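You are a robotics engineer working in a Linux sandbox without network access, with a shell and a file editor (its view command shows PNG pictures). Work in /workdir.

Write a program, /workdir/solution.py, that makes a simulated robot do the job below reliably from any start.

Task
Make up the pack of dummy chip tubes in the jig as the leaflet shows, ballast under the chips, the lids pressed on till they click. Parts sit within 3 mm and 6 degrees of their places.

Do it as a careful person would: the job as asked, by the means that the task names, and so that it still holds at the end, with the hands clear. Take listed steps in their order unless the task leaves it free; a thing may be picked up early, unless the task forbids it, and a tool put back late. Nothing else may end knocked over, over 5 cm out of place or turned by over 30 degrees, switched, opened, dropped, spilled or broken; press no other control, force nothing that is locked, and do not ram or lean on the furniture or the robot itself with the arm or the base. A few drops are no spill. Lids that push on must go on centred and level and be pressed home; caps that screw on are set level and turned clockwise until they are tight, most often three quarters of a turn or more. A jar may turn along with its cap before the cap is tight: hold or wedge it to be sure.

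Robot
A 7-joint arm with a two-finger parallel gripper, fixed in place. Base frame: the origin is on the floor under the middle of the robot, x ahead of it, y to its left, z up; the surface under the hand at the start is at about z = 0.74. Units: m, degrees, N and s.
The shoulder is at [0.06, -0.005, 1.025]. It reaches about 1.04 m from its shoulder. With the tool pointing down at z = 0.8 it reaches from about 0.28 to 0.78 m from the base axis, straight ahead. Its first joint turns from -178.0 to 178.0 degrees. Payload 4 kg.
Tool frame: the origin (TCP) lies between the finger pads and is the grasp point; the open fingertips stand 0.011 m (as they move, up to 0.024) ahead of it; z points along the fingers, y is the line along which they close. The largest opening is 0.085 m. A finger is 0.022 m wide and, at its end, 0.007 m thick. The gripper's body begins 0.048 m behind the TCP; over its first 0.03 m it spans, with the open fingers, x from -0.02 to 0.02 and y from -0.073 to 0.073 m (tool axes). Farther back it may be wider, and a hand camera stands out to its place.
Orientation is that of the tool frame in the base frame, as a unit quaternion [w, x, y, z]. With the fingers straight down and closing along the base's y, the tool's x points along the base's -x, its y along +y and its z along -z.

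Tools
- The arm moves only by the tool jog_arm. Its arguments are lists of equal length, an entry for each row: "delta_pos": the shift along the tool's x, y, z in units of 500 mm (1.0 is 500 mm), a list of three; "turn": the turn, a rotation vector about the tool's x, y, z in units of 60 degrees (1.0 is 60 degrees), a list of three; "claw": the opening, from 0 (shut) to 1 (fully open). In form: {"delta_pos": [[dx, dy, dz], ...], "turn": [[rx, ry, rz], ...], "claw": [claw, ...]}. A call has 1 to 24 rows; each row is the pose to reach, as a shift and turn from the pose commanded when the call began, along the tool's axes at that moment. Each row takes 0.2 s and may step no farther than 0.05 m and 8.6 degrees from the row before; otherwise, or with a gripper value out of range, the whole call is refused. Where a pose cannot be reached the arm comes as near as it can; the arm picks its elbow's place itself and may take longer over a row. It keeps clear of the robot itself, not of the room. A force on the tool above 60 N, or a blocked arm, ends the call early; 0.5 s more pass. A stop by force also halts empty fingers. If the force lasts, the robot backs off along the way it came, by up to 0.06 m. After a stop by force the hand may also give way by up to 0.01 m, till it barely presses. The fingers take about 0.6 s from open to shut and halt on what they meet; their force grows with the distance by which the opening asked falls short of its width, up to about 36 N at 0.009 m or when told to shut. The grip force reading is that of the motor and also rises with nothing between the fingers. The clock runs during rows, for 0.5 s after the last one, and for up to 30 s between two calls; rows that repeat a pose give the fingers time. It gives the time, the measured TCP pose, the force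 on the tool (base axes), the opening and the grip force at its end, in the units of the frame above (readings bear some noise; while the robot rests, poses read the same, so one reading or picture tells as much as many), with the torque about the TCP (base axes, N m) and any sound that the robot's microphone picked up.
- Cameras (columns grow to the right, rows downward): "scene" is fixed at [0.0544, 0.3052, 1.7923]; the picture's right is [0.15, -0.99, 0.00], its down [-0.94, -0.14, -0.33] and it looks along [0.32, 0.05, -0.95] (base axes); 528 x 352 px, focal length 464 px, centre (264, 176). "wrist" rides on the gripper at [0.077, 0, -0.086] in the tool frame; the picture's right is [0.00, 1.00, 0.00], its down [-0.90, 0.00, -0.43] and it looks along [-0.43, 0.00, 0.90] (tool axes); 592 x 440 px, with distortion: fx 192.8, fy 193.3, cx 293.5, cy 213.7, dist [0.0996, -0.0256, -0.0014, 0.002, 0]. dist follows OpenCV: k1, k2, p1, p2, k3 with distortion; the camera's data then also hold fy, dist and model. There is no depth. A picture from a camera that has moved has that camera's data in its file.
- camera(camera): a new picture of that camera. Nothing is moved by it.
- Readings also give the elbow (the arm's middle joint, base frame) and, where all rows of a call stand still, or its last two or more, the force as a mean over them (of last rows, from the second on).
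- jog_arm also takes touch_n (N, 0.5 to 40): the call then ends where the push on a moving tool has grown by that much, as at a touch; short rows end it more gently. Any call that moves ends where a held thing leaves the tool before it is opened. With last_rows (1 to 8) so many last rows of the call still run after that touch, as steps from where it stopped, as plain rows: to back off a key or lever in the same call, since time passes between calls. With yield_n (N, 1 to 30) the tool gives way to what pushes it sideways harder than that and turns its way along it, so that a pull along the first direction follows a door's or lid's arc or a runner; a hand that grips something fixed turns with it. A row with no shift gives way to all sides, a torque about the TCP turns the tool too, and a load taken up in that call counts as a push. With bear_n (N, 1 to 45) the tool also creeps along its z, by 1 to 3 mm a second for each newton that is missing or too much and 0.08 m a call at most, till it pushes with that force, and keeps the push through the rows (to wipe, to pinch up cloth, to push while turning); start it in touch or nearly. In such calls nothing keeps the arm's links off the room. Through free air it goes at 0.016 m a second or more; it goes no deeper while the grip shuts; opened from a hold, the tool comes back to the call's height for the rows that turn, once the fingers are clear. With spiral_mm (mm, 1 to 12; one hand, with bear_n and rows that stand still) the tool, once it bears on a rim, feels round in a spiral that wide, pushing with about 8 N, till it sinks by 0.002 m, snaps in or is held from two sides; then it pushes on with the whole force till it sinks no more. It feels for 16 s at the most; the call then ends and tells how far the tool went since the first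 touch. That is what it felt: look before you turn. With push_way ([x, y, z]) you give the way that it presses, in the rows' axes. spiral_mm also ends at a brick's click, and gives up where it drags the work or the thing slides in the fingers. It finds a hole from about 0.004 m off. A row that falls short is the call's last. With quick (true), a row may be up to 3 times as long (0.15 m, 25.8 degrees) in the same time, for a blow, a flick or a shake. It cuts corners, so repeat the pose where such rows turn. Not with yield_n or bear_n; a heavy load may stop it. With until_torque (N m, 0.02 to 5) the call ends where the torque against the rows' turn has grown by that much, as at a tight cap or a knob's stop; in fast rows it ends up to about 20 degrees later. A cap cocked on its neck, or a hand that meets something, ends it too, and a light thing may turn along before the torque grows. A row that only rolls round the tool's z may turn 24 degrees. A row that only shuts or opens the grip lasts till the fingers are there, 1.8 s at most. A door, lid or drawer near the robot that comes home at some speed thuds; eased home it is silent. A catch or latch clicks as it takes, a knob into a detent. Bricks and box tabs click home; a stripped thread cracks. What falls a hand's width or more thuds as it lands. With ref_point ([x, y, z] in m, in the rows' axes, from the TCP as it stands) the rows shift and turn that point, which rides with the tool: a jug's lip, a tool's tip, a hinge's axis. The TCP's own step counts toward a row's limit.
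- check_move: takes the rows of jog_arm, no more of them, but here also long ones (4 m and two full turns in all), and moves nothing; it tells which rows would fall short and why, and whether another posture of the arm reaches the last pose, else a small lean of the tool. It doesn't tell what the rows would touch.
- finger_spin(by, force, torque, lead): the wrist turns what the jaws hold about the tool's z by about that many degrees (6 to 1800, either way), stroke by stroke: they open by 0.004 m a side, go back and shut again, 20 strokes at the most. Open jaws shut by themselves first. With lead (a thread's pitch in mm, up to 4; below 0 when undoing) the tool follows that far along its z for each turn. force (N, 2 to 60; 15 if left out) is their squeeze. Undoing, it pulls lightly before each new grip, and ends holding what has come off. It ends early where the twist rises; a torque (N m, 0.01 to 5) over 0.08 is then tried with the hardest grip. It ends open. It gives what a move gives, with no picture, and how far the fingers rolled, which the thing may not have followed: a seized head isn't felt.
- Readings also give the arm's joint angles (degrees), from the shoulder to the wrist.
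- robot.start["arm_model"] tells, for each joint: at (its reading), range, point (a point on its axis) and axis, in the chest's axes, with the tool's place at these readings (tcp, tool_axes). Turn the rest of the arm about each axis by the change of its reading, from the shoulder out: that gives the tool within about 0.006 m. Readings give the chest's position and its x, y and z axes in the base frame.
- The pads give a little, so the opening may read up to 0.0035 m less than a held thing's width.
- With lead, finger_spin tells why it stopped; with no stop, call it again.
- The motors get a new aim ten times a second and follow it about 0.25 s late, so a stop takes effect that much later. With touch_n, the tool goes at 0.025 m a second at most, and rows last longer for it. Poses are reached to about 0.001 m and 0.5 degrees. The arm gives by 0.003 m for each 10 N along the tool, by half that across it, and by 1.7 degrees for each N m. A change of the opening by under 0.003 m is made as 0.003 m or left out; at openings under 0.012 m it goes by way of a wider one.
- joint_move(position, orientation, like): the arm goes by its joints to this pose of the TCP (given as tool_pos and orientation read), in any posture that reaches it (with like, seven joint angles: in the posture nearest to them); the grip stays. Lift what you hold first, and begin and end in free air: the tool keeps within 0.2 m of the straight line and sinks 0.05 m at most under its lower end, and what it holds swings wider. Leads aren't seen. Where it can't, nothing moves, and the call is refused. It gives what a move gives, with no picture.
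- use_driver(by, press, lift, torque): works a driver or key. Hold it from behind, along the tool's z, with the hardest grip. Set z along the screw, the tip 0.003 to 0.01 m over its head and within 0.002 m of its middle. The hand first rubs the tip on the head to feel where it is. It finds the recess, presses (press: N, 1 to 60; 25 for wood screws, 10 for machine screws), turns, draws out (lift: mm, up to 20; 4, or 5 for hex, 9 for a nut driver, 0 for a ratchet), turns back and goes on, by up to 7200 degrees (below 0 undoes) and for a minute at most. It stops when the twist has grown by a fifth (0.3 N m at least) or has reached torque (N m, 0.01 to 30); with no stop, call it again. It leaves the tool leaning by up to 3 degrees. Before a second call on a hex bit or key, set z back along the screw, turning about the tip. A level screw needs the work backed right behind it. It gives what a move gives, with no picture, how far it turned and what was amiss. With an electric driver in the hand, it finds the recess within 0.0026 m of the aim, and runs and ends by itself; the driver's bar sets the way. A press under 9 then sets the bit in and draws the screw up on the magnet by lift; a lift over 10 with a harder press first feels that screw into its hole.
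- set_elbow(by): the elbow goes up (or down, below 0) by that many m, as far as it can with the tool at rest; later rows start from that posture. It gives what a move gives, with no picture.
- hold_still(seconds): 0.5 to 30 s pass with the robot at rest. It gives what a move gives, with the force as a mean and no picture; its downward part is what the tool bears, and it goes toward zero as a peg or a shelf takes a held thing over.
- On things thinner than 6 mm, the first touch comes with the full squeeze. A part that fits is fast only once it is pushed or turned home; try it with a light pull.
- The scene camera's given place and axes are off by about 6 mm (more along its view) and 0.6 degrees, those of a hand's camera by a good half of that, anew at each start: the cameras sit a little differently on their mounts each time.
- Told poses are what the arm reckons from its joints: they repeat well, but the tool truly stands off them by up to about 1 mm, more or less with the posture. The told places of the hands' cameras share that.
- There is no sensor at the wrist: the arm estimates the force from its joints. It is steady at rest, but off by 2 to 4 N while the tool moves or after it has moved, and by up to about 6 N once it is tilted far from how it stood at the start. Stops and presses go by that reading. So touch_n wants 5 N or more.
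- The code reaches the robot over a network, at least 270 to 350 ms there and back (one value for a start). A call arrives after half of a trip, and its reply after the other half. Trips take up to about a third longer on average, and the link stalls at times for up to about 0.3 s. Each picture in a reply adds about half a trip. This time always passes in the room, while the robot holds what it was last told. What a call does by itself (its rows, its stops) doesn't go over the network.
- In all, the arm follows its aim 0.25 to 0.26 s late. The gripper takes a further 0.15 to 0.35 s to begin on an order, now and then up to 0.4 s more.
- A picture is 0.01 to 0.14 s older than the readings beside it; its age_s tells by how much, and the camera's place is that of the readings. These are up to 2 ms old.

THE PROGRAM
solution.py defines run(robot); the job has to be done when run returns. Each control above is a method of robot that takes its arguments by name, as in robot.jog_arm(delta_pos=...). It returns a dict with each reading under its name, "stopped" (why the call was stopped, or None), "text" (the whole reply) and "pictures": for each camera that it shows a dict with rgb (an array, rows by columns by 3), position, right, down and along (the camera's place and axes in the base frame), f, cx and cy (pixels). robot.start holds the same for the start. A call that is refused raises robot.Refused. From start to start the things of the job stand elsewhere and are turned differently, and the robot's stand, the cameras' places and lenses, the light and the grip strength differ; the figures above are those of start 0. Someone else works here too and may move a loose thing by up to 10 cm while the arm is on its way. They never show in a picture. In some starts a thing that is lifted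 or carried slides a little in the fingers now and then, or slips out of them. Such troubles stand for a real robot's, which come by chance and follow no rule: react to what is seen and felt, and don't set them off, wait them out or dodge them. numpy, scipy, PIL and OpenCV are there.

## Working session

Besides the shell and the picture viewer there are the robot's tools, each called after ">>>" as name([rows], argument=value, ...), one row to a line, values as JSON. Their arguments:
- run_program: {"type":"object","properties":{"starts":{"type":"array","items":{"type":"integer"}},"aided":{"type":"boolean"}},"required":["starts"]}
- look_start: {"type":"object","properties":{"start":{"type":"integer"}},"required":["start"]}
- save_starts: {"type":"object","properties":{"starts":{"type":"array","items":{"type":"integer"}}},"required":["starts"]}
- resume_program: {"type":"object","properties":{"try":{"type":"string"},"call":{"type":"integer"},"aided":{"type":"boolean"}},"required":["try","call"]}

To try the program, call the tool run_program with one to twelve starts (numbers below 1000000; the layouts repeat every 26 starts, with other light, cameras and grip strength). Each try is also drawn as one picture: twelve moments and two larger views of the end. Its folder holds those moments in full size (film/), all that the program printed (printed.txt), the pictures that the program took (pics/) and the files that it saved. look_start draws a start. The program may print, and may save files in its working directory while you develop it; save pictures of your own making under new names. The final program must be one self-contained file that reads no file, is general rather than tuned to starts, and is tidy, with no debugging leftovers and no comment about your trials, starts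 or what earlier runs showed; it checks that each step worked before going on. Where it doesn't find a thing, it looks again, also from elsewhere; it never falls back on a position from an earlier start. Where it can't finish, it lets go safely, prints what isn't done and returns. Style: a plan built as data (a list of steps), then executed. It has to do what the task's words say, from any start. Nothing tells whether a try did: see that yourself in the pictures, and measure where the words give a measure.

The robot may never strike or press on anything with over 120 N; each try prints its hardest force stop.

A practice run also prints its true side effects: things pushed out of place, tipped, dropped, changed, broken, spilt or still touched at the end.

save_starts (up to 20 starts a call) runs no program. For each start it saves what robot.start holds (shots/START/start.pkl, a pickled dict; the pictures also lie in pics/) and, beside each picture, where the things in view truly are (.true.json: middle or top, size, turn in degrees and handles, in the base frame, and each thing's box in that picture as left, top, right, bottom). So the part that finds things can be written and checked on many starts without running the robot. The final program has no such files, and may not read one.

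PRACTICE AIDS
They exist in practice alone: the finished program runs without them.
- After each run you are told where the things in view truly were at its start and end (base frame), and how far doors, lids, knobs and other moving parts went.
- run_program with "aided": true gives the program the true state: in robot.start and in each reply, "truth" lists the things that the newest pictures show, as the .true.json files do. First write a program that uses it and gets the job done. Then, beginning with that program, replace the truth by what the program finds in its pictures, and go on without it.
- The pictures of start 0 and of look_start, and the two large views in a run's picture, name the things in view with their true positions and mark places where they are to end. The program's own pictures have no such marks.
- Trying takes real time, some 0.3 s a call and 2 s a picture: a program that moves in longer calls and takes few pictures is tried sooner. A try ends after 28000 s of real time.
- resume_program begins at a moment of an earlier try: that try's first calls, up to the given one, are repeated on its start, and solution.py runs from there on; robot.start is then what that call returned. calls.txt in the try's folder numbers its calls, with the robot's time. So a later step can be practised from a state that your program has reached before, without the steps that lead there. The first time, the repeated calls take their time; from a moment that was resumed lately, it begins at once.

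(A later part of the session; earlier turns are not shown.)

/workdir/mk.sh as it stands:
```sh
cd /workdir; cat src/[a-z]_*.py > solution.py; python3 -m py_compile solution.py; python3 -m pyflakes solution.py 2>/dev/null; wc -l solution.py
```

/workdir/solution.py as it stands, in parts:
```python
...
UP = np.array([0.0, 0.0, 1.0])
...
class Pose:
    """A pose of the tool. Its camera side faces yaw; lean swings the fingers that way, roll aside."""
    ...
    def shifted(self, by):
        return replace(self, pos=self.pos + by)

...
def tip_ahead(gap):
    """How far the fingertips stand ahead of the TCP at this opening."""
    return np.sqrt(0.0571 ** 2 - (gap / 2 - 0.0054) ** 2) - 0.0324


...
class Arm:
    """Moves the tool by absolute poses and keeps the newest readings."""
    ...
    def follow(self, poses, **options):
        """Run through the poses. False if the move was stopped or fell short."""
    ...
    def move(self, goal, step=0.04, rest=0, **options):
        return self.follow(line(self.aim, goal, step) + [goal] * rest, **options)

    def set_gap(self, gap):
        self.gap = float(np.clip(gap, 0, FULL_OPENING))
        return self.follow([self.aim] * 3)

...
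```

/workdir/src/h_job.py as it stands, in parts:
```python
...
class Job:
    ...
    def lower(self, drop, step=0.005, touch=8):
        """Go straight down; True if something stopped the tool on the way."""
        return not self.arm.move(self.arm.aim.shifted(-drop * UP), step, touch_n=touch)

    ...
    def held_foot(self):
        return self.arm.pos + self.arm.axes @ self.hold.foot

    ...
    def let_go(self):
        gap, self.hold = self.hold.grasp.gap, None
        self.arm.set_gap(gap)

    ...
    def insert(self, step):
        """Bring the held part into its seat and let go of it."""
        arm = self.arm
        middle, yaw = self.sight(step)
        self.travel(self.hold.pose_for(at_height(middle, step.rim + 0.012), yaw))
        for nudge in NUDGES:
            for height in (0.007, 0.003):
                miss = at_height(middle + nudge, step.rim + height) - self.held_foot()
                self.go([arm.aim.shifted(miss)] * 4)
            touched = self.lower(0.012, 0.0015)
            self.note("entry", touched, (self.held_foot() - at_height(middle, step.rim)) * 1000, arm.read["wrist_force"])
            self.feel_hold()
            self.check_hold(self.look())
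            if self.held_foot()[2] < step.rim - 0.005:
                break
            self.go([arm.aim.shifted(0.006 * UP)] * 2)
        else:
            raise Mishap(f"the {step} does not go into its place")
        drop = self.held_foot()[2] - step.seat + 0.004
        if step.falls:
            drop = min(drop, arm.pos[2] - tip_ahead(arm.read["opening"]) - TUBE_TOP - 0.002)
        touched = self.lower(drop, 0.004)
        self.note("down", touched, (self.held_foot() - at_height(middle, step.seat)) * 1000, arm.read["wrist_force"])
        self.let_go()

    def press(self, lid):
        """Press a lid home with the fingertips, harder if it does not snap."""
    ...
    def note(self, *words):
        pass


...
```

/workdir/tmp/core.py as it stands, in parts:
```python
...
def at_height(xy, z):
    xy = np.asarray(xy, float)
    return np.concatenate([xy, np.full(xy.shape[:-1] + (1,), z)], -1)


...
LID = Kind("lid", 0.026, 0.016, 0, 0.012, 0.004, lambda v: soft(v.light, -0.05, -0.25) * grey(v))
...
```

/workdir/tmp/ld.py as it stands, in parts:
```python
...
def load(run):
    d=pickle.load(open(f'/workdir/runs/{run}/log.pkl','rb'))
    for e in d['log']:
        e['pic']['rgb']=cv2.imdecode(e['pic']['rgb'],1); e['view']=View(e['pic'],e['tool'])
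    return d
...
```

```bash
cd /workdir/runs; python3 - <<'EOF'
import glob,pickle
for f in ['023_start14','020_start7','023_start10','024_start0','028_start18','019_start12']:
    L=pickle.load(open(f+'/log.pkl','rb'))['log']
    print(f)
    prev=None
    for e in L:
        if e['truth']:
            ls=[(round(t['centre'][1],2),t['centre'][2],t.get('tilt')) for t in e['truth'] if 'lid' in t['name'] and 0.83<t['centre'][2]<0.846]
            ls.sort(reverse=True)
            if ls and ls!=prev: print('  ',round(e['t']),e['tag'],e['step'],ls); prev=ls
EOF
```

```text
023_start14
   704 insert ('lid', 1) [(0.47, 0.843, 0)]
   711 is_fitted ('lid', 1) [(0.47, 0.84, 0)]
   733 aim_anew None [(0.47, 0.839, 0)]
   759 insert ('lid', 0) [(0.47, 0.839, 0), (0.42, 0.842, 0)]
   765 is_fitted ('lid', 0) [(0.47, 0.839, 0), (0.42, 0.84, 0)]
   786 aim_anew None [(0.47, 0.839, 0), (0.42, 0.839, 0)]
   813 insert ('lid', -1) [(0.47, 0.839, 0), (0.42, 0.839, 0), (0.37, 0.842, 0)]
   819 is_fitted ('lid', -1) [(0.47, 0.839, 0), (0.42, 0.839, 0), (0.37, 0.84, 0)]
020_start7
   710 insert ('lid', 1) [(0.25, 0.842, 0)]
   716 is_fitted ('lid', 1) [(0.25, 0.84, 0)]
   736 grab None [(0.25, 0.839, 0)]
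   763 insert ('lid', 0) [(0.25, 0.839, 0), (0.18, 0.842, 0)]
   769 is_fitted ('lid', 0) [(0.25, 0.839, 0), (0.18, 0.84, 0)]
   790 grab None [(0.25, 0.839, 0), (0.18, 0.839, 0)]
   815 insert ('lid', -1) [(0.25, 0.839, 0), (0.18, 0.839, 0), (0.11, 0.842, 0)]
   822 is_fitted ('lid', -1) [(0.25, 0.839, 0), (0.18, 0.839, 0), (0.11, 0.84, 0)]
023_start10
   863 insert ('lid', 1) [(0.25, 0.842, 0)]
   870 is_fitted ('lid', 1) [(0.26, 0.84, 0)]
   894 aim_anew None [(0.25, 0.839, 0)]
   923 insert ('lid', 0) [(0.25, 0.839, 0), (0.18, 0.842, 0)]
   929 is_fitted ('lid', 0) [(0.25, 0.839, 0), (0.18, 0.84, 0)]
   950 aim_anew None [(0.25, 0.839, 0), (0.18, 0.839, 0)]
   1004 insert ('lid', -1) [(0.25, 0.839, 0), (0.18, 0.839, 0), (0.11, 0.842, 0)]
   1011 is_fitted ('lid', -1) [(0.25, 0.839, 0), (0.18, 0.839, 0), (0.11, 0.84, 0)]
024_start0
   2283 insert ('lid', 1) [(0.4, 0.842, 1)]
   2290 is_fitted ('lid', 1) [(0.4, 0.84, 0)]
   2329 sight ('lid', 0) [(0.4, 0.839, 0)]
   2338 insert ('lid', 0) [(0.4, 0.839, 0), (0.35, 0.843, 1)]
   2345 is_fitted ('lid', 0) [(0.4, 0.839, 0), (0.35, 0.84, 0)]
   2366 aim_anew None [(0.35, 0.839, 0)]
   2420 is_fitted ('lid', -1) [(0.4, 0.839, 0), (0.35, 0.839, 0)]
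   2423 is_fitted ('lid', -1) [(0.35, 0.839, 0)]
   2428 is_fitted ('lid', -1) [(0.4, 0.839, 0), (0.35, 0.839, 0)]
   2454 survey None [(0.35, 0.839, 0)]
   2458 survey None [(0.4, 0.839, 0), (0.35, 0.839, 0)]
   2495 aim_anew None [(0.35, 0.839, 0)]
   2525 insert ('lid', -1) [(0.4, 0.839, 0), (0.35, 0.839, 0), (0.3, 0.842, 1)]
   2532 is_fitted ('lid', -1) [(0.4, 0.839, 0), (0.35, 0.839, 0), (0.3, 0.84, 0)]
   2535 is_fitted ('lid', -1) [(0.35, 0.839, 0), (0.3, 0.84, 0)]
028_start18
   277 insert ('lid', 1) [(0.3, 0.842, 0)]
   284 is_fitted ('lid', 1) [(0.3, 0.84, 0)]
   303 aim_anew None [(0.3, 0.839, 0)]
   629 insert ('lid', 0) [(0.3, 0.839, 0), (0.23, 0.842, 0)]
   635 is_fitted ('lid', 0) [(0.3, 0.839, 0), (0.23, 0.84, 0)]
   654 aim_anew None [(0.3, 0.839, 0), (0.23, 0.839, 0)]
   1143 insert ('lid', -1) [(0.3, 0.839, 0), (0.23, 0.839, 0), (0.16, 0.842, 0)]
   1150 is_fitted ('lid', -1) [(0.3, 0.839, 0), (0.23, 0.839, 0), (0.16, 0.84, 0)]
019_start12
   800 insert ('lid', 1) [(0.35, 0.842, 0)]
   806 is_fitted ('lid', 1) [(0.35, 0.84, 0)]
   826 grab None [(0.35, 0.839, 0)]
   852 insert ('lid', 0) [(0.35, 0.839, 0), (0.28, 0.842, 1)]
   858 is_fitted ('lid', 0) [(0.35, 0.839, 0), (0.28, 0.84, 0)]
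   879 grab None [(0.35, 0.839, 0), (0.28, 0.839, 0)]
   904 insert ('lid', -1) [(0.35, 0.839, 0), (0.28, 0.839, 0), (0.21, 0.843, 0)]
   911 is_fitted ('lid', -1) [(0.35, 0.839, 0), (0.28, 0.839, 0), (0.21, 0.84, 0)]
```

```bash
cd /workdir && cp tmp/final_v1.py solution.py && cat >> solution.py <<'EOF'


def run(robot):
    arm = Arm(robot); arm.gap = 0.07
    def lids(tag):
        r = robot.camera(camera="wrist")["truth"] + robot.camera(camera="scene")["truth"]
        print(tag, sorted({(t["name"], t["centre"][1], t["centre"][2], t.get("tilt")) for t in r if "leaf" not in t["name"]}), "heard", repr(arm.heard))
    for y in (0.304, 0.156):
        top = np.array([0.6175, y, 0.836 + tip_ahead(0.052)])
        arm.move(Pose(top + 0.04 * UP, 90), rest=2)
        arm.move(Pose(top, 90), 0.005, rest=3)
        arm.set_gap(0.046)
        print(arm.read["opening"], arm.read["wrist_force"])
        arm.move(Pose(top + 0.008 * UP, 90), 0.001, rest=3)
        print(arm.pos - top, arm.read["wrist_force"])
        lids("lifted")
        arm.move(Pose(top, 90), 0.001, rest=3)
        arm.set_gap(0.07)
        arm.move(Pose(top + 0.1 * UP, 90), rest=2)
        lids("after")
EOF
```

```text
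(no output)
```

>>> resume_program(try="029_start124", call=430, aided=true)

```text
start 124: the program ran to its end; ended at 903 s after 22 calls; force stops 0; side effects: none; picture: runs/032_start124/film.png
truly, at the start (base frame, m): plain tube middle [0.71, 0.236, 0.787], turned 73.0 degrees; pink sleeve middle [0.526, 0.436, 0.774], turned 151.0 degrees; ballast weight middle [0.455, 0.061, 0.765], turned -58.0 degrees; fake chip stack middle [0.478, -0.235, 0.758], turned -96.0 degrees; plain tube middle [0.555, 0.562, 0.787], turned -104.0 degrees; green sleeve middle [0.774, 0.495, 0.774], turned 131.0 degrees; ballast weight middle [0.705, 0.151, 0.765], turned 51.0 degrees; fake chip stack middle [0.53, 0.055, 0.758], turned -121.0 degrees; plain tube middle [0.696, 0.376, 0.787], turned 10.0 degrees; blue sleeve middle [0.465, 0.546, 0.774], turned 26.0 degrees; ballast weight middle [0.618, -0.061, 0.765], turned 120.0 degrees; fake chip stack middle [0.611, 0.009, 0.758], turned -119.0 degrees; tube carrier middle [0.506, 0.218, 0.754], turned -79.0 degrees; tube lid middle [0.505, -0.058, 0.748], turned -23.0 degrees; tube lid middle [0.726, 0.057, 0.748], turned 173.0 degrees; tube lid middle [0.641, -0.187, 0.748], turned 91.0 degrees
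truly, at the end (base frame, m): pink sleeve middle [0.617, 0.305, 0.791], turned 170.0 degrees; green sleeve middle [0.617, 0.23, 0.791], turned 128.0 degrees; blue sleeve middle [0.618, 0.156, 0.791], turned 36.0 degrees; tube carrier middle [0.618, 0.23, 0.839], turned -90.0 degrees; tube lid middle [0.618, 0.304, 0.84], turned 44.0 degrees; tube lid middle [0.617, 0.229, 0.839], turned -133.0 degrees; tube lid middle [0.618, 0.156, 0.839], turned 167.0 degrees; tube pack leaflet middle [0.888, 0.176, 0.873], turned -87.0 degrees
0.0516 [0.5, 0.1, 0.7]
[ 0.         -0.0003      0.00634542] [-0.1, 0.1, -6.0]
lifted [('blue sleeve', 0.156, 0.791, 0), ('green sleeve', 0.23, 0.793, 2), ('pink sleeve', 0.304, 0.797, 1), ('plain tube', 0.304, 0.801, 1), ('spindle cap', 0.68, 0.751, 0), ('tube carrier', 0.229, 0.843, 2), ('tube lid', 0.156, 0.839, 0), ('tube lid', 0.228, 0.841, 2), ('tube lid', 0.304, 0.846, 1)] heard ''
after [('blue sleeve', 0.156, 0.791, 0), ('green sleeve', 0.231, 0.791, 0), ('pink sleeve', 0.304, 0.791, 0), ('spindle cap', 0.68, 0.751, 0), ('tube carrier', 0.23, 0.839, 0), ('tube lid', 0.156, 0.839, 0), ('tube lid', 0.23, 0.839, 0), ('tube lid', 0.304, 0.84, 0)] heard ''
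0.0508 [0.0, 0.6, -0.2]
[-0.0003     -0.0002      0.00684542] [0.5, 0.8, -5.6]
lifted [('blue sleeve', 0.157, 0.798, 1), ('green sleeve', 0.231, 0.793, 2), ('large letter p block', -0.25, 0.752, 0), ('pink sleeve', 0.305, 0.791, 0), ('small letter o block', -0.25, 0.752, 0), ('tube carrier', 0.232, 0.843, 3), ('tube lid', 0.157, 0.846, 0), ('tube lid', 0.232, 0.842, 2), ('tube lid', 0.305, 0.84, 0)] heard ''
after [('blue sleeve', 0.156, 0.791, 0), ('green sleeve', 0.23, 0.791, 0), ('pink sleeve', 0.305, 0.791, 0), ('tube carrier', 0.23, 0.839, 0), ('tube lid', 0.156, 0.839, 0), ('tube lid', 0.229, 0.839, 0), ('tube lid', 0.304, 0.84, 0)] heard ''
```

```bash
cd /workdir && sed -n '348,384p' runs/029_start124/calls.txt | tr '\n' ';'
```

```text
348 695.5 s jog_arm;349 697.3 s jog_arm;350 699.6 s jog_arm;351 699.9 s camera;352 702.6 s jog_arm;353 702.9 s camera;354 707.7 s jog_arm;355 708.0 s camera;356 709.5 s jog_arm;357 715.1 s jog_arm;358 716.3 s jog_arm;359 718.8 s jog_arm;360 719.2 s camera;361 724.0 s jog_arm;362 724.4 s camera;363 727.0 s jog_arm;364 728.7 s jog_arm;365 730.3 s jog_arm;366 733.1 s jog_arm;367 733.4 s camera;368 734.8 s jog_arm;369 737.5 s jog_arm;370 740.0 s jog_arm;371 740.3 s camera;372 742.9 s jog_arm;373 743.2 s camera;374 745.8 s jog_arm;375 748.0 s jog_arm;376 749.5 s jog_arm;377 754.1 s jog_arm;378 755.5 s jog_arm;379 760.1 s jog_arm;380 760.5 s camera;381 761.9 s jog_arm;382 767.5 s jog_arm;383 768.8 s jog_arm;384 771.3 s jog_arm;
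```

```bash
cd /workdir && cp tmp/final_v1.py solution.py && cat >> solution.py <<'EOF'


def run(robot):
    arm = Arm(robot); arm.gap = 0.07
    def lids(tag):
        r = robot.camera(camera="wrist")["truth"]
        print(tag, sorted({(t["name"], t["centre"][2], t.get("tilt")) for t in r if "leaf" not in t["name"] and abs(t["centre"][1]-0.304)<0.01}), "heard", repr(arm.heard))
    y = 0.304
    lids("start")
    top = np.array([0.6175, y, 0.836 + tip_ahead(0.052)])
    arm.move(Pose(top + 0.04 * UP, 90), rest=2)
    arm.move(Pose(top, 90), 0.005, rest=3)
    arm.set_gap(0.046)
    arm.move(Pose(top + 0.006 * UP, 90), 0.001, rest=3)
    print(arm.pos - top, arm.read["wrist_force"])
    lids("lifted")
    arm.move(Pose(top, 90), 0.001, rest=3)
    arm.set_gap(0.07)
    arm.move(Pose(top + 0.04 * UP, 90), rest=2)
    lids("after")
    arm.set_gap(0.02)
    top = np.array([0.6175, y, 0.847 + tip_ahead(0.02)])
    arm.move(Pose(top + 0.003 * UP, 90), 0.01, rest=3)
    for k in range(14):
        arm.follow([arm.aim.shifted(-0.0008 * UP)] * 2)
        print(k, round((arm.pos - top)[2] * 1000, 2), arm.read["wrist_force"], arm.heard)
    arm.move(Pose(top + 0.04 * UP, 90), 0.01, rest=2)
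    lids("pressed")
EOF
```

```text
(no output)
```

>>> resume_program(try="029_start124", call=373, aided=true)

```text
start 124: the program ran to its end; ended at 786 s after 28 calls; force stops 0; side effects: none; picture: runs/033_start124/film.png
truly, at the start (base frame, m): plain tube middle [0.71, 0.236, 0.787], turned 73.0 degrees; pink sleeve middle [0.526, 0.436, 0.774], turned 151.0 degrees; ballast weight middle [0.455, 0.061, 0.765], turned -58.0 degrees; fake chip stack middle [0.478, -0.235, 0.758], turned -96.0 degrees; plain tube middle [0.555, 0.562, 0.787], turned -104.0 degrees; green sleeve middle [0.774, 0.495, 0.774], turned 131.0 degrees; ballast weight middle [0.705, 0.151, 0.765], turned 51.0 degrees; fake chip stack middle [0.53, 0.055, 0.758], turned -121.0 degrees; plain tube middle [0.696, 0.376, 0.787], turned 10.0 degrees; blue sleeve middle [0.465, 0.546, 0.774], turned 26.0 degrees; ballast weight middle [0.618, -0.061, 0.765], turned 120.0 degrees; fake chip stack middle [0.611, 0.009, 0.758], turned -119.0 degrees; tube carrier middle [0.506, 0.218, 0.754], turned -79.0 degrees; tube lid middle [0.505, -0.058, 0.748], turned -23.0 degrees; tube lid middle [0.726, 0.057, 0.748], turned 173.0 degrees; tube lid middle [0.641, -0.187, 0.748], turned 91.0 degrees
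truly, at the end (base frame, m): pink sleeve middle [0.617, 0.304, 0.791], turned 170.0 degrees; fake chip stack middle [0.617, 0.155, 0.82], turned -12.0 degrees; plain tube middle [0.617, 0.156, 0.795], turned -90.0 degrees; green sleeve middle [0.617, 0.231, 0.791], turned 128.0 degrees; plain tube middle [0.617, 0.23, 0.795], turned 41.0 degrees; blue sleeve middle [0.616, 0.156, 0.791], turned 36.0 degrees; fake chip stack middle [0.617, 0.23, 0.82], turned -55.0 degrees; tube carrier middle [0.618, 0.23, 0.839], turned -90.0 degrees; tube lid middle [0.618, 0.304, 0.84], turned 43.0 degrees; tube lid middle [0.641, -0.187, 0.748], turned 91.0 degrees; tube pack leaflet middle [0.888, 0.176, 0.873], turned -87.0 degrees; spindle cap middle [0.567, 0.68, 0.751], turned -90.0 degrees; spindle cap middle [0.497, 0.68, 0.751], turned -90.0 degrees
start [('ballast weight', 0.777, 0), ('fake chip stack', 0.82, 0), ('pink sleeve', 0.791, 0), ('plain tube', 0.795, 0), ('tube lid', 0.84, 0)] heard ''
[-0.0002     -0.0002      0.00494542] [1.3, 0.4, -3.2]
lifted [('ballast weight', 0.782, 0), ('fake chip stack', 0.825, 0), ('pink sleeve', 0.796, 0), ('plain tube', 0.8, 0), ('tube lid', 0.845, 0)] heard ''
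after [('ballast weight', 0.777, 0), ('fake chip stack', 0.82, 0), ('pink sleeve', 0.791, 0), ('plain tube', 0.795, 0), ('tube lid', 0.84, 0)] heard ''
0 2.09 [0.8, 0.7, 0.1] 
1 1.19 [0.4, 0.5, 1.0] 
2 1.19 [0.4, 0.6, 1.4] 
3 1.19 [0.3, 0.3, 2.7] 
4 1.09 [0.1, 0.2, 4.2] 
5 1.09 [-0.3, 0.2, 5.5] 
6 1.09 [-0.8, -0.1, 6.9] 
7 1.09 [-0.9, -0.2, 7.2] 
8 1.09 [-1.1, -0.3, 8.0] 
9 0.99 [-0.5, 0.0, 9.5] 
10 0.99 [-1.3, -0.6, 10.9] 
11 0.99 [-1.2, -0.5, 11.1] 
12 0.99 [-1.0, -0.3, 12.0] 
13 0.99 [-1.6, -0.5, 13.3] 
pressed [('ballast weight', 0.777, 0), ('fake chip stack', 0.82, 0), ('pink sleeve', 0.791, 0), ('plain tube', 0.795, 0), ('tube lid', 0.84, 0)] heard ''
```

```bash
cd /workdir && sed -n '390,404p' runs/029_start124/calls.txt | tr '\n' ';' && cp solution.py tmp/pull_test.py && cp tmp/final_v1.py solution.py && cat >> solution.py <<'EOF'


def run(robot):
    print(robot.start["text"][:900])
EOF
```

```text
390 782.3 s jog_arm;391 784.9 s jog_arm;392 785.2 s camera;393 786.7 s jog_arm;394 789.0 s jog_arm;395 791.4 s jog_arm;396 791.8 s camera;397 794.4 s jog_arm;398 794.8 s camera;399 797.4 s jog_arm;400 799.4 s jog_arm;401 800.9 s jog_arm;402 805.5 s jog_arm;403 806.8 s jog_arm;404 812.2 s jog_arm;
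```

>>> resume_program(try="029_start124", call=368)

```text
start 124: the program ran to its end; ended at 735 s after 0 calls; force stops 0; side effects: tubes lid0 is still touched; picture: runs/034_start124/film.png
truly, at the start (base frame, m): plain tube middle [0.71, 0.236, 0.787], turned 73.0 degrees; pink sleeve middle [0.526, 0.436, 0.774], turned 151.0 degrees; ballast weight middle [0.455, 0.061, 0.765], turned -58.0 degrees; fake chip stack middle [0.478, -0.235, 0.758], turned -96.0 degrees; plain tube middle [0.555, 0.562, 0.787], turned -104.0 degrees; green sleeve middle [0.774, 0.495, 0.774], turned 131.0 degrees; ballast weight middle [0.705, 0.151, 0.765], turned 51.0 degrees; fake chip stack middle [0.53, 0.055, 0.758], turned -121.0 degrees; plain tube middle [0.696, 0.376, 0.787], turned 10.0 degrees; blue sleeve middle [0.465, 0.546, 0.774], turned 26.0 degrees; ballast weight middle [0.618, -0.061, 0.765], turned 120.0 degrees; fake chip stack middle [0.611, 0.009, 0.758], turned -119.0 degrees; tube carrier middle [0.506, 0.218, 0.754], turned -79.0 degrees; tube lid middle [0.505, -0.058, 0.748], turned -23.0 degrees; tube lid middle [0.726, 0.057, 0.748], turned 173.0 degrees; tube lid middle [0.641, -0.187, 0.748], turned 91.0 degrees
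truly, at the end (base frame, m): pink sleeve middle [0.617, 0.305, 0.791], turned 170.0 degrees; fake chip stack middle [0.617, 0.155, 0.82], turned -12.0 degrees; plain tube middle [0.617, 0.156, 0.795], turned -90.0 degrees; green sleeve middle [0.617, 0.231, 0.791], turned 128.0 degrees; plain tube middle [0.617, 0.23, 0.795], turned 41.0 degrees; blue sleeve middle [0.616, 0.156, 0.791], turned 36.0 degrees; fake chip stack middle [0.617, 0.23, 0.82], turned -55.0 degrees; tube carrier middle [0.617, 0.23, 0.839], turned -90.0 degrees; tube lid middle [0.617, 0.305, 0.84], turned 43.0 degrees; tube lid middle [0.726, 0.057, 0.748], turned 173.0 degrees; tube lid middle [0.641, -0.187, 0.748], turned 91.0 degrees; tube pack leaflet middle [0.888, 0.176, 0.873], turned -87.0 degrees; spindle cap middle [0.567, 0.68, 0.751], turned -90.0 degrees; spindle cap middle [0.497, 0.68, 0.751], turned -90.0 degrees
time_s: 734.8
tool_pos: [0.6166, 0.3051, 0.8571]
orientation: [0.002, 0.71, 0.704, 0.002]
wrist_force: [0.4, 0.6, 6.4]
moment: [-0.21, 0.0, 0.15]
opening: 0.0516
gripper_force: 17.4
joint angles: [26.4, 53.7, -5.6, 56.6, 5.0, 69.5, 58.1]
elbow: [0.366, 0.1459, 1.2741]
joints allow a turn about the tool's z of: [260.0, -130.0]
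chest position: [-0.0, 0.0, 1.0249]
chest axes: [[1.0, 0.0, 0.0001], [0.0, 1.0, 0.0001], [-0.0001, -0.0001, 1.0]]
```

```bash
cd /workdir && cp tmp/final_v1.py solution.py && cat >> solution.py <<'EOF'


def run(robot):
    arm = Arm(robot); arm.gap = 0.02
    def lids(tag):
        r = robot.camera(camera="wrist")["truth"]
        print(tag, sorted({(t["name"], t["centre"][2], t.get("tilt")) for t in r if "leaf" not in t["name"] and abs(t["centre"][1]-0.304)<0.01}), "heard", repr(arm.heard))
    y = 0.304
    top = np.array([0.6175, y, 0.847 + tip_ahead(0.02)])
    arm.move(Pose(top + 0.04 * UP, 90), rest=4)
    arm.move(Pose(top + 0.003 * UP, 90), 0.01, rest=3)
    for k in range(22):
        arm.follow([arm.aim.shifted(-0.0012 * UP)] * 2)
        print(k, round((arm.pos - top)[2] * 1000, 2), arm.read["wrist_force"], arm.heard, arm.read["stopped"])
        if arm.read["wrist_force"][2] > 40: break
    arm.move(Pose(top + 0.04 * UP, 90), 0.01, rest=2)
    lids("pressed")
EOF
```

```text
(no output)
```

>>> resume_program(try="029_start124", call=373, aided=true)

```text
start 124: the program ran to its end; ended at 778 s after 26 calls; force stops 0; side effects: none; picture: runs/035_start124/film.png
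truly, at the start (base frame, m): plain tube middle [0.71, 0.236, 0.787], turned 73.0 degrees; pink sleeve middle [0.526, 0.436, 0.774], turned 151.0 degrees; ballast weight middle [0.455, 0.061, 0.765], turned -58.0 degrees; fake chip stack middle [0.478, -0.235, 0.758], turned -96.0 degrees; plain tube middle [0.555, 0.562, 0.787], turned -104.0 degrees; green sleeve middle [0.774, 0.495, 0.774], turned 131.0 degrees; ballast weight middle [0.705, 0.151, 0.765], turned 51.0 degrees; fake chip stack middle [0.53, 0.055, 0.758], turned -121.0 degrees; plain tube middle [0.696, 0.376, 0.787], turned 10.0 degrees; blue sleeve middle [0.465, 0.546, 0.774], turned 26.0 degrees; ballast weight middle [0.618, -0.061, 0.765], turned 120.0 degrees; fake chip stack middle [0.611, 0.009, 0.758], turned -119.0 degrees; tube carrier middle [0.506, 0.218, 0.754], turned -79.0 degrees; tube lid middle [0.505, -0.058, 0.748], turned -23.0 degrees; tube lid middle [0.726, 0.057, 0.748], turned 173.0 degrees; tube lid middle [0.641, -0.187, 0.748], turned 91.0 degrees
truly, at the end (base frame, m): pink sleeve middle [0.617, 0.304, 0.791], turned 170.0 degrees; fake chip stack middle [0.617, 0.155, 0.82], turned -12.0 degrees; plain tube middle [0.617, 0.156, 0.795], turned -90.0 degrees; green sleeve middle [0.617, 0.231, 0.791], turned 128.0 degrees; plain tube middle [0.617, 0.23, 0.795], turned 41.0 degrees; blue sleeve middle [0.616, 0.156, 0.791], turned 36.0 degrees; fake chip stack middle [0.617, 0.23, 0.82], turned -55.0 degrees; tube carrier middle [0.617, 0.23, 0.839], turned -90.0 degrees; tube lid middle [0.618, 0.304, 0.84], turned 43.0 degrees; tube lid middle [0.641, -0.187, 0.748], turned 91.0 degrees; tube pack leaflet middle [0.888, 0.176, 0.873], turned -87.0 degrees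; spindle cap middle [0.567, 0.68, 0.751], turned -90.0 degrees; spindle cap middle [0.497, 0.68, 0.751], turned -90.0 degrees
0 1.39 [-0.5, 1.1, 0.9]  None
1 1.09 [-0.5, 1.1, 2.0]  None
2 0.99 [-0.7, 0.8, 4.2]  None
3 0.99 [-0.7, 1.2, 5.5]  None
4 0.99 [-1.3, 0.7, 6.7]  None
5 0.99 [-1.1, 0.8, 7.9]  None
6 0.99 [-1.1, 0.8, 9.3]  None
7 0.89 [-1.7, 0.4, 11.7]  None
8 0.89 [-2.2, 0.2, 13.0]  None
9 0.89 [-2.7, 0.0, 14.4]  None
10 0.89 [-3.0, -0.5, 15.7]  None
11 0.79 [-3.3, -0.4, 17.2]  None
12 0.79 [-3.8, -0.7, 18.4]  None
13 0.79 [-4.3, -1.0, 21.1]  None
14 0.79 [-3.9, -1.1, 22.3]  None
15 0.89 [-4.7, -1.7, 23.8]  None
16 0.89 [-4.5, -1.5, 24.9]  None
17 0.89 [-5.9, -2.3, 26.4]  None
18 0.89 [-5.5, -2.2, 27.5]  None
19 0.89 [-5.8, -2.4, 30.0]  None
20 0.79 [-5.9, -3.3, 31.4]  None
21 0.79 [-6.7, -3.1, 32.8]  None
pressed [('pink sleeve', 0.791, 0), ('tube lid', 0.84, 0)] heard ''
```

```bash
cd /workdir && cp solution.py tmp/press_test.py && cp tmp/final_v1.py solution.py && cat >> solution.py <<'EOF'


def run(robot):
    print({k: v for k, v in robot.start.items() if k in ("time_s", "tool_pos", "wrist_force", "opening", "heard", "stopped")})
EOF
```

```text
(no output)
```

>>> resume_program(try="029_start124", call=369)

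```text
start 124: the program ran to its end; ended at 738 s after 0 calls; force stops 0; side effects: none; picture: runs/036_start124/film.png
truly, at the start (base frame, m): plain tube middle [0.71, 0.236, 0.787], turned 73.0 degrees; pink sleeve middle [0.526, 0.436, 0.774], turned 151.0 degrees; ballast weight middle [0.455, 0.061, 0.765], turned -58.0 degrees; fake chip stack middle [0.478, -0.235, 0.758], turned -96.0 degrees; plain tube middle [0.555, 0.562, 0.787], turned -104.0 degrees; green sleeve middle [0.774, 0.495, 0.774], turned 131.0 degrees; ballast weight middle [0.705, 0.151, 0.765], turned 51.0 degrees; fake chip stack middle [0.53, 0.055, 0.758], turned -121.0 degrees; plain tube middle [0.696, 0.376, 0.787], turned 10.0 degrees; blue sleeve middle [0.465, 0.546, 0.774], turned 26.0 degrees; ballast weight middle [0.618, -0.061, 0.765], turned 120.0 degrees; fake chip stack middle [0.611, 0.009, 0.758], turned -119.0 degrees; tube carrier middle [0.506, 0.218, 0.754], turned -79.0 degrees; tube lid middle [0.505, -0.058, 0.748], turned -23.0 degrees; tube lid middle [0.726, 0.057, 0.748], turned 173.0 degrees; tube lid middle [0.641, -0.187, 0.748], turned 91.0 degrees
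truly, at the end (base frame, m): pink sleeve middle [0.617, 0.305, 0.791], turned 170.0 degrees; fake chip stack middle [0.617, 0.155, 0.82], turned -12.0 degrees; plain tube middle [0.617, 0.156, 0.795], turned -90.0 degrees; green sleeve middle [0.617, 0.231, 0.791], turned 128.0 degrees; plain tube middle [0.617, 0.23, 0.795], turned 41.0 degrees; blue sleeve middle [0.616, 0.156, 0.791], turned 36.0 degrees; fake chip stack middle [0.617, 0.23, 0.82], turned -56.0 degrees; tube carrier middle [0.617, 0.23, 0.839], turned -90.0 degrees; tube lid middle [0.617, 0.305, 0.84], turned 43.0 degrees; tube lid middle [0.726, 0.057, 0.748], turned 173.0 degrees; tube lid middle [0.641, -0.187, 0.748], turned 91.0 degrees; tube pack leaflet middle [0.888, 0.176, 0.873], turned -87.0 degrees; spindle cap middle [0.567, 0.68, 0.751], turned -90.0 degrees; spindle cap middle [0.497, 0.68, 0.751], turned -90.0 degrees
{'stopped': None, 'time_s': 737.5, 'tool_pos': [0.6165, 0.3049, 0.8573], 'wrist_force': [0.8, 0.7, 0.0], 'opening': 0.0699, 'heard': 'snap'}
```

>>> resume_program(try="029_start124", call=377)

```text
start 124: the program ran to its end; ended at 754 s after 0 calls; force stops 0; side effects: tubes lid0 is still touched; picture: runs/037_start124/film.png
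truly, at the start (base frame, m): plain tube middle [0.71, 0.236, 0.787], turned 73.0 degrees; pink sleeve middle [0.526, 0.436, 0.774], turned 151.0 degrees; ballast weight middle [0.455, 0.061, 0.765], turned -58.0 degrees; fake chip stack middle [0.478, -0.235, 0.758], turned -96.0 degrees; plain tube middle [0.555, 0.562, 0.787], turned -104.0 degrees; green sleeve middle [0.774, 0.495, 0.774], turned 131.0 degrees; ballast weight middle [0.705, 0.151, 0.765], turned 51.0 degrees; fake chip stack middle [0.53, 0.055, 0.758], turned -121.0 degrees; plain tube middle [0.696, 0.376, 0.787], turned 10.0 degrees; blue sleeve middle [0.465, 0.546, 0.774], turned 26.0 degrees; ballast weight middle [0.618, -0.061, 0.765], turned 120.0 degrees; fake chip stack middle [0.611, 0.009, 0.758], turned -119.0 degrees; tube carrier middle [0.506, 0.218, 0.754], turned -79.0 degrees; tube lid middle [0.505, -0.058, 0.748], turned -23.0 degrees; tube lid middle [0.726, 0.057, 0.748], turned 173.0 degrees; tube lid middle [0.641, -0.187, 0.748], turned 91.0 degrees
truly, at the end (base frame, m): pink sleeve middle [0.617, 0.305, 0.791], turned 170.0 degrees; fake chip stack middle [0.617, 0.155, 0.82], turned -12.0 degrees; plain tube middle [0.617, 0.156, 0.795], turned -90.0 degrees; green sleeve middle [0.617, 0.231, 0.791], turned 128.0 degrees; plain tube middle [0.617, 0.23, 0.795], turned 41.0 degrees; blue sleeve middle [0.616, 0.156, 0.791], turned 36.0 degrees; fake chip stack middle [0.617, 0.23, 0.82], turned -56.0 degrees; tube carrier middle [0.617, 0.23, 0.839], turned -90.0 degrees; tube lid middle [0.618, 0.305, 0.84], turned 43.0 degrees; tube lid middle [0.641, -0.187, 0.748], turned 91.0 degrees; tube pack leaflet middle [0.888, 0.176, 0.873], turned -87.0 degrees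; spindle cap middle [0.567, 0.68, 0.751], turned -90.0 degrees; spindle cap middle [0.497, 0.68, 0.751], turned -90.0 degrees
{'stopped': "stopped in row 19: the force on the tool changed by as much as was asked; the commanded pose now lies on the row's line, as far along as the tool got", 'time_s': 754.1, 'tool_pos': [0.6182, 0.3039, 0.8728], 'wrist_force': [-0.1, 0.1, 0.8], 'opening': 0.0197}
```

```bash
cd /workdir && python3 - <<'EOF'
f='src/h_job.py'; s=open(f).read()
old='''        touched = self.lower(drop, 0.004)
        self.note("down", touched, (self.held_foot() - at_height(middle, step.seat)) * 1000, arm.read["wrist_force"])
        self.let_go()
'''
new='''        if step.kind is not LID:
            self.lower(drop, 0.004)
        self.note("down", (self.held_foot() - at_height(middle, step.seat)) * 1000, arm.read["wrist_force"])
        self.let_go()
        self.note("heard", arm.heard)
'''
assert old in s
s=s.replace(old,new).replace('"""Bring the held part into its seat and let go of it."""','"""Bring the held part into its seat and let go of it. A lid is left loose for the press."""')
open(f,'w').write(s)
EOF
sh mk.sh; cat tmp/nt.sh
```

```text
1579 solution.py
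grep -a -A${3:-600} "$2" $1/notes.txt | grep -av " pic [0-9]* " | grep -av " \(see\|tube\|held\|hold\|entry\|down\) [-\[0-9bclpgtFT]" | grep -av "grasp.* 0.0 pose [-0-9.]* -*0.0 -*0.0 lean 0 " | cut -c1-190
```

>>> run_program(starts=[260,261,262,263,264,266])

```text
start 260: the program ran to its end; ended at 807 s after 397 calls; force stops 0; side effects: none; picture: runs/038_start260/film.png
truly, at the start (base frame, m): plain tube middle [0.233, 0.667, 0.787], turned 154.0 degrees; pink sleeve middle [0.19, 0.388, 0.774], turned 117.0 degrees; ballast weight middle [0.597, 0.308, 0.765], turned 108.0 degrees; fake chip stack middle [0.412, 0.3, 0.758], turned 131.0 degrees; plain tube middle [0.437, 0.474, 0.787], turned 173.0 degrees; green sleeve middle [0.199, 0.539, 0.774], turned -156.0 degrees; ballast weight middle [0.675, 0.088, 0.765], turned 56.0 degrees; fake chip stack middle [0.632, 0.187, 0.758], turned 93.0 degrees; plain tube middle [0.242, 0.464, 0.787], turned -124.0 degrees; blue sleeve middle [0.291, 0.366, 0.774], turned -95.0 degrees; ballast weight middle [0.458, 0.25, 0.765], turned 138.0 degrees; fake chip stack middle [0.593, 0.069, 0.758], turned -115.0 degrees; tube carrier middle [0.409, 0.167, 0.754], turned 150.0 degrees; tube lid middle [0.668, -0.034, 0.748], turned -162.0 degrees; tube lid middle [0.82, 0.219, 0.748], turned -61.0 degrees; tube lid middle [0.742, 0.134, 0.748], turned -154.0 degrees
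truly, at the end (base frame, m): pink sleeve middle [0.398, 0.405, 0.791], turned 158.0 degrees; tube carrier middle [0.45, 0.352, 0.839], turned 135.0 degrees; tube lid middle [0.451, 0.352, 0.839], turned -56.0 degrees; tube lid middle [0.503, 0.3, 0.839], turned 31.0 degrees; tube lid middle [0.398, 0.405, 0.839], turned -59.0 degrees; tube pack leaflet middle [0.61, 0.52, 0.873], turned -46.0 degrees
The pack is made up.

start 261: the program ran to its end; ended at 920 s after 455 calls; force stops 0; side effects: none; picture: runs/038_start261/film.png
truly, at the start (base frame, m): plain tube middle [0.643, 0.492, 0.787], turned 16.0 degrees; pink sleeve middle [0.584, 0.584, 0.774], turned -66.0 degrees; ballast weight middle [0.462, -0.214, 0.765], turned -158.0 degrees; fake chip stack middle [0.406, 0.018, 0.758], turned 71.0 degrees; plain tube middle [0.488, 0.364, 0.787], turned 12.0 degrees; green sleeve middle [0.511, 0.451, 0.774], turned 15.0 degrees; ballast weight middle [0.58, -0.026, 0.765], turned -47.0 degrees; fake chip stack middle [0.643, 0.092, 0.758], turned 54.0 degrees; plain tube middle [0.631, 0.331, 0.787], turned 135.0 degrees; blue sleeve middle [0.437, 0.546, 0.774], turned -5.0 degrees; ballast weight middle [0.63, 0.205, 0.765], turned 13.0 degrees; fake chip stack middle [0.4, -0.111, 0.758], turned -136.0 degrees; tube carrier middle [0.473, 0.208, 0.754], turned 78.0 degrees; tube lid middle [0.386, -0.192, 0.748], turned -9.0 degrees; tube lid middle [0.609, -0.097, 0.748], turned 91.0 degrees; tube lid middle [0.757, -0.233, 0.748], turned 74.0 degrees
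truly, at the end (base frame, m): pink sleeve middle [0.568, 0.254, 0.791], turned -71.0 degrees; tube carrier middle [0.567, 0.179, 0.839], turned 90.0 degrees; tube lid middle [0.568, 0.181, 0.839], turned 78.0 degrees; tube lid middle [0.568, 0.254, 0.839], turned 161.0 degrees; tube lid middle [0.567, 0.106, 0.839], turned 150.0 degrees; tube pack leaflet middle [0.839, 0.166, 0.873], turned -82.0 degrees
chip stack (right): the fingers missed the chip stack
The pack is made up.

start 262: the program ran to its end; ended at 846 s after 417 calls; force stops 0; side effects: none; picture: runs/038_start262/film.png
truly, at the start (base frame, m): plain tube middle [0.445, 0.43, 0.787], turned 117.0 degrees; pink sleeve middle [0.413, 0.525, 0.774], turned 18.0 degrees; ballast weight middle [0.683, 0.062, 0.765], turned 1.0 degrees; fake chip stack middle [0.604, -0.109, 0.758], turned -39.0 degrees; plain tube middle [0.742, 0.644, 0.787], turned -149.0 degrees; green sleeve middle [0.763, 0.506, 0.774], turned 4.0 degrees; ballast weight middle [0.653, 0.183, 0.765], turned 173.0 degrees; fake chip stack middle [0.404, 0.288, 0.758], turned 27.0 degrees; plain tube middle [0.539, 0.461, 0.787], turned -76.0 degrees; blue sleeve middle [0.572, 0.618, 0.774], turned -73.0 degrees; ballast weight middle [0.522, 0.076, 0.765], turned 79.0 degrees; fake chip stack middle [0.54, -0.033, 0.758], turned -2.0 degrees; tube carrier middle [0.486, 0.267, 0.754], turned -96.0 degrees; tube lid middle [0.461, -0.098, 0.748], turned 104.0 degrees; tube lid middle [0.41, 0.003, 0.748], turned 175.0 degrees; tube lid middle [0.769, -0.092, 0.748], turned -81.0 degrees
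truly, at the end (base frame, m): pink sleeve middle [0.568, 0.354, 0.791], turned 25.0 degrees; green sleeve middle [0.567, 0.281, 0.791], turned 31.0 degrees; blue sleeve middle [0.567, 0.206, 0.791], turned -59.0 degrees; tube carrier middle [0.568, 0.28, 0.839], turned -90.0 degrees; tube lid middle [0.568, 0.354, 0.839], turned 176.0 degrees; tube lid middle [0.568, 0.281, 0.839], turned -125.0 degrees; tube lid middle [0.567, 0.206, 0.839], turned -3.0 degrees; tube pack leaflet middle [0.839, 0.239, 0.873], turned -95.0 degrees
The pack is made up.

start 263: the program ran to its end; ended at 916 s after 441 calls; force stops 0; side effects: none; picture: runs/038_start263/film.png
truly, at the start (base frame, m): plain tube middle [0.591, 0.409, 0.787], turned -166.0 degrees; pink sleeve middle [0.695, 0.457, 0.774], turned 5.0 degrees; ballast weight middle [0.706, -0.005, 0.765], turned -96.0 degrees; fake chip stack middle [0.735, 0.153, 0.758], turned 163.0 degrees; plain tube middle [0.651, 0.331, 0.787], turned -3.0 degrees; green sleeve middle [0.735, 0.305, 0.774], turned 136.0 degrees; ballast weight middle [0.507, 0.328, 0.765], turned 94.0 degrees; fake chip stack middle [0.758, -0.173, 0.758], turned -120.0 degrees; plain tube middle [0.829, 0.53, 0.787], turned -163.0 degrees; blue sleeve middle [0.58, 0.49, 0.774], turned 15.0 degrees; ballast weight middle [0.537, -0.155, 0.765], turned 75.0 degrees; fake chip stack middle [0.669, -0.218, 0.758], turned 159.0 degrees; tube carrier middle [0.575, 0.206, 0.754], turned -89.0 degrees; tube lid middle [0.739, 0.076, 0.748], turned 163.0 degrees; tube lid middle [0.617, -0.062, 0.748], turned -129.0 degrees; tube lid middle [0.553, 0.026, 0.748], turned 161.0 degrees
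truly, at the end (base frame, m): pink sleeve middle [0.668, 0.254, 0.791], turned 33.0 degrees; green sleeve middle [0.668, 0.181, 0.791], turned 174.0 degrees; blue sleeve middle [0.667, 0.106, 0.791], turned 34.0 degrees; tube carrier middle [0.667, 0.18, 0.839], turned -90.0 degrees; tube lid middle [0.667, 0.106, 0.839], turned -92.0 degrees; tube lid middle [0.668, 0.254, 0.839], turned -63.0 degrees; tube lid middle [0.668, 0.18, 0.839], turned -111.0 degrees; tube pack leaflet middle [0.922, 0.222, 0.873], turned -80.0 degrees
tube (left): the tube has moved in the fingers
The pack is made up.

start 264: the program ran to its end; ended at 1375 s after 661 calls; force stops 0; side effects: none; picture: runs/038_start264/film.png
truly, at the start (base frame, m): plain tube middle [0.644, 0.311, 0.787], turned -85.0 degrees; pink sleeve middle [0.411, 0.533, 0.774], turned 143.0 degrees; ballast weight middle [0.413, 0.073, 0.765], turned 96.0 degrees; fake chip stack middle [0.454, -0.015, 0.758], turned -73.0 degrees; plain tube middle [0.573, 0.528, 0.787], turned 146.0 degrees; green sleeve middle [0.442, 0.435, 0.774], turned 12.0 degrees; ballast weight middle [0.765, -0.146, 0.765], turned 110.0 degrees; fake chip stack middle [0.464, -0.181, 0.758], turned 85.0 degrees; plain tube middle [0.659, 0.436, 0.787], turned -175.0 degrees; blue sleeve middle [0.433, 0.639, 0.774], turned -109.0 degrees; ballast weight middle [0.508, -0.105, 0.765], turned -178.0 degrees; fake chip stack middle [0.379, 0.213, 0.758], turned -172.0 degrees; tube carrier middle [0.47, 0.267, 0.754], turned -96.0 degrees; tube lid middle [0.489, 0.088, 0.748], turned -39.0 degrees; tube lid middle [0.639, 0.187, 0.748], turned -129.0 degrees; tube lid middle [0.692, -0.073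, 0.748], turned 84.0 degrees
truly, at the end (base frame, m): pink sleeve middle [0.567, 0.354, 0.791], turned 146.0 degrees; green sleeve middle [0.567, 0.28, 0.791], turned 27.0 degrees; tube carrier middle [0.567, 0.28, 0.839], turned -90.0 degrees; tube lid middle [0.568, 0.28, 0.839], turned 19.0 degrees; tube lid middle [0.567, 0.207, 0.839], turned -32.0 degrees; tube lid middle [0.567, 0.354, 0.839], turned 148.0 degrees; tube pack leaflet middle [0.833, 0.319, 0.873], turned -91.0 degrees
tube (right): the tube slipped out of the fingers
tube (right): the tube has moved in the fingers
ballast (middle): the fingers missed the ballast
ballast (middle): the ballast slipped out of the fingers
ballast (right): the ballast slipped out of the fingers
The pack is made up.

start 266: the program ran to its end; ended at 1071 s after 528 calls; force stops 0; side effects: none; picture: runs/038_start266/film.png
truly, at the start (base frame, m): plain tube middle [0.723, 0.556, 0.787], turned 84.0 degrees; pink sleeve middle [0.5, 0.375, 0.774], turned 86.0 degrees; ballast weight middle [0.401, -0.058, 0.765], turned -103.0 degrees; fake chip stack middle [0.738, -0.112, 0.758], turned -87.0 degrees; plain tube middle [0.587, 0.393, 0.787], turned 126.0 degrees; green sleeve middle [0.671, 0.189, 0.774], turned -149.0 degrees; ballast weight middle [0.44, 0.036, 0.765], turned 66.0 degrees; fake chip stack middle [0.491, -0.065, 0.758], turned -108.0 degrees; plain tube middle [0.407, 0.547, 0.787], turned -87.0 degrees; blue sleeve middle [0.401, 0.415, 0.774], turned -179.0 degrees; ballast weight middle [0.623, -0.021, 0.765], turned -4.0 degrees; fake chip stack middle [0.573, -0.115, 0.758], turned -136.0 degrees; tube carrier middle [0.413, 0.209, 0.754],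 turned -90.0 degrees; tube lid middle [0.413, -0.209, 0.748], turned -111.0 degrees; tube lid middle [0.494, -0.193, 0.748], turned 88.0 degrees; tube lid middle [0.494, 0.127, 0.748], turned 43.0 degrees
truly, at the end (base frame, m): green sleeve middle [0.568, 0.181, 0.791], turned -102.0 degrees; blue sleeve middle [0.567, 0.106, 0.791], turned -166.0 degrees; tube carrier middle [0.567, 0.18, 0.839], turned -90.0 degrees; tube lid middle [0.568, 0.181, 0.839], turned -26.0 degrees; tube lid middle [0.568, 0.254, 0.839], turned 169.0 degrees; tube lid middle [0.567, 0.106, 0.839], turned 68.0 degrees; tube pack leaflet middle [0.84, 0.214, 0.873], turned -89.0 degrees
tube (middle): the tube has moved in the fingers
green sleeve (middle): the green sleeve has moved in the fingers
chip stack (right): the chip stack slipped out of the fingers
chip stack (right): the chip stack slipped out of the fingers
The pack is made up.
```

```bash
cd /workdir/runs; for d in 038_*; do echo == $d; grep -ac "heard snap" $d/notes.txt; grep -a " press " $d/notes.txt | cut -c1-90;  grep -a -B3 "fingers missed" $d/notes.txt | cut -c1-170; done
```

```text
== 038_start260
0
t670/20 press snap [ 0.     -0.0003 -0.    ] [0.6, -0.6, 0.2]
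t723/21 press snap [-0.0006 -0.0011 -0.    ] [-1.2, -2.3, 7.0]
t803/21 press snap [-0.     -0.0003 -0.0001] [-0.9, -0.8, 1.6]
== 038_start261
0
t786/26 press snap [ 0.0008  0.0007 -0.0001] [-0.3, 1.3, 3.2]
t837/27 press snap [ 0.0011  0.0005 -0.0003] [1.8, 0.1, 3.2]
t916/28 press snap [-0.0003  0.0005 -0.0004] [-0.6, 0.2, 1.4]
t578/18 grasp chip stack [0.6432 0.0911] 0.0 pose -9.9235 0.0 -0.0 lean 0 0.032 0.008 0.057 14.2559
t588/18 pic 91 grab
t588/18 held 15.0985 0.1758 0.0348 0.0
t590/18 MISHAP the fingers missed the chip stack
== 038_start262
0
t714/19 press snap [0.0026 0.0017 0.0002] [-0.2, -1.7, 2.1]
t763/20 press snap [ 0.0024  0.0002 -0.0004] [-1.7, -2.2, 3.7]
t841/21 press snap [ 0.0026  0.0002 -0.0002] [-1.9, -1.6, 4.1]
== 038_start263
0
t808/21 press snap [ 0.0002 -0.0014 -0.0003] [-1.3, 0.3, 1.6]
t859/22 press snap [ 0.0007 -0.0006 -0.0002] [0.3, 0.4, 1.4]
t912/22 press snap [ 0.0001 -0.0006  0.0012] [-0.3, -1.4, 0.2]
== 038_start264
0
t1269/72 press snap [-0.0001  0.0003  0.0013] [-1.8, -1.6, 2.9]
t1319/73 press snap [ 0.0006 -0.0005 -0.0003] [0.6, -1.2, 0.5]
t1370/73 press snap [ 0.0008 -0.0002 -0.0004] [1.1, -0.9, 2.6]
t540/27 grasp ballast [0.4133 0.0726] 0.0 pose 30.0232 0.0 -0.0 lean 0 0.044 0.008 0.057 14.6
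t549/28 pic 88 grab
t549/28 held 0.2875 0.0644 0.0287 0.0
t552/28 MISHAP the fingers missed the ballast
== 038_start266
0
t938/33 press snap [-0.0002 -0.0001 -0.0004] [0.2, -1.1, 2.5]
t989/33 press snap [ 0.0012  0.0002 -0.0006] [-1.0, 0.1, 2.5]
t1067/34 press snap [ 0.0006  0.0002 -0.0004] [-0.3, -0.5, 3.0]
```

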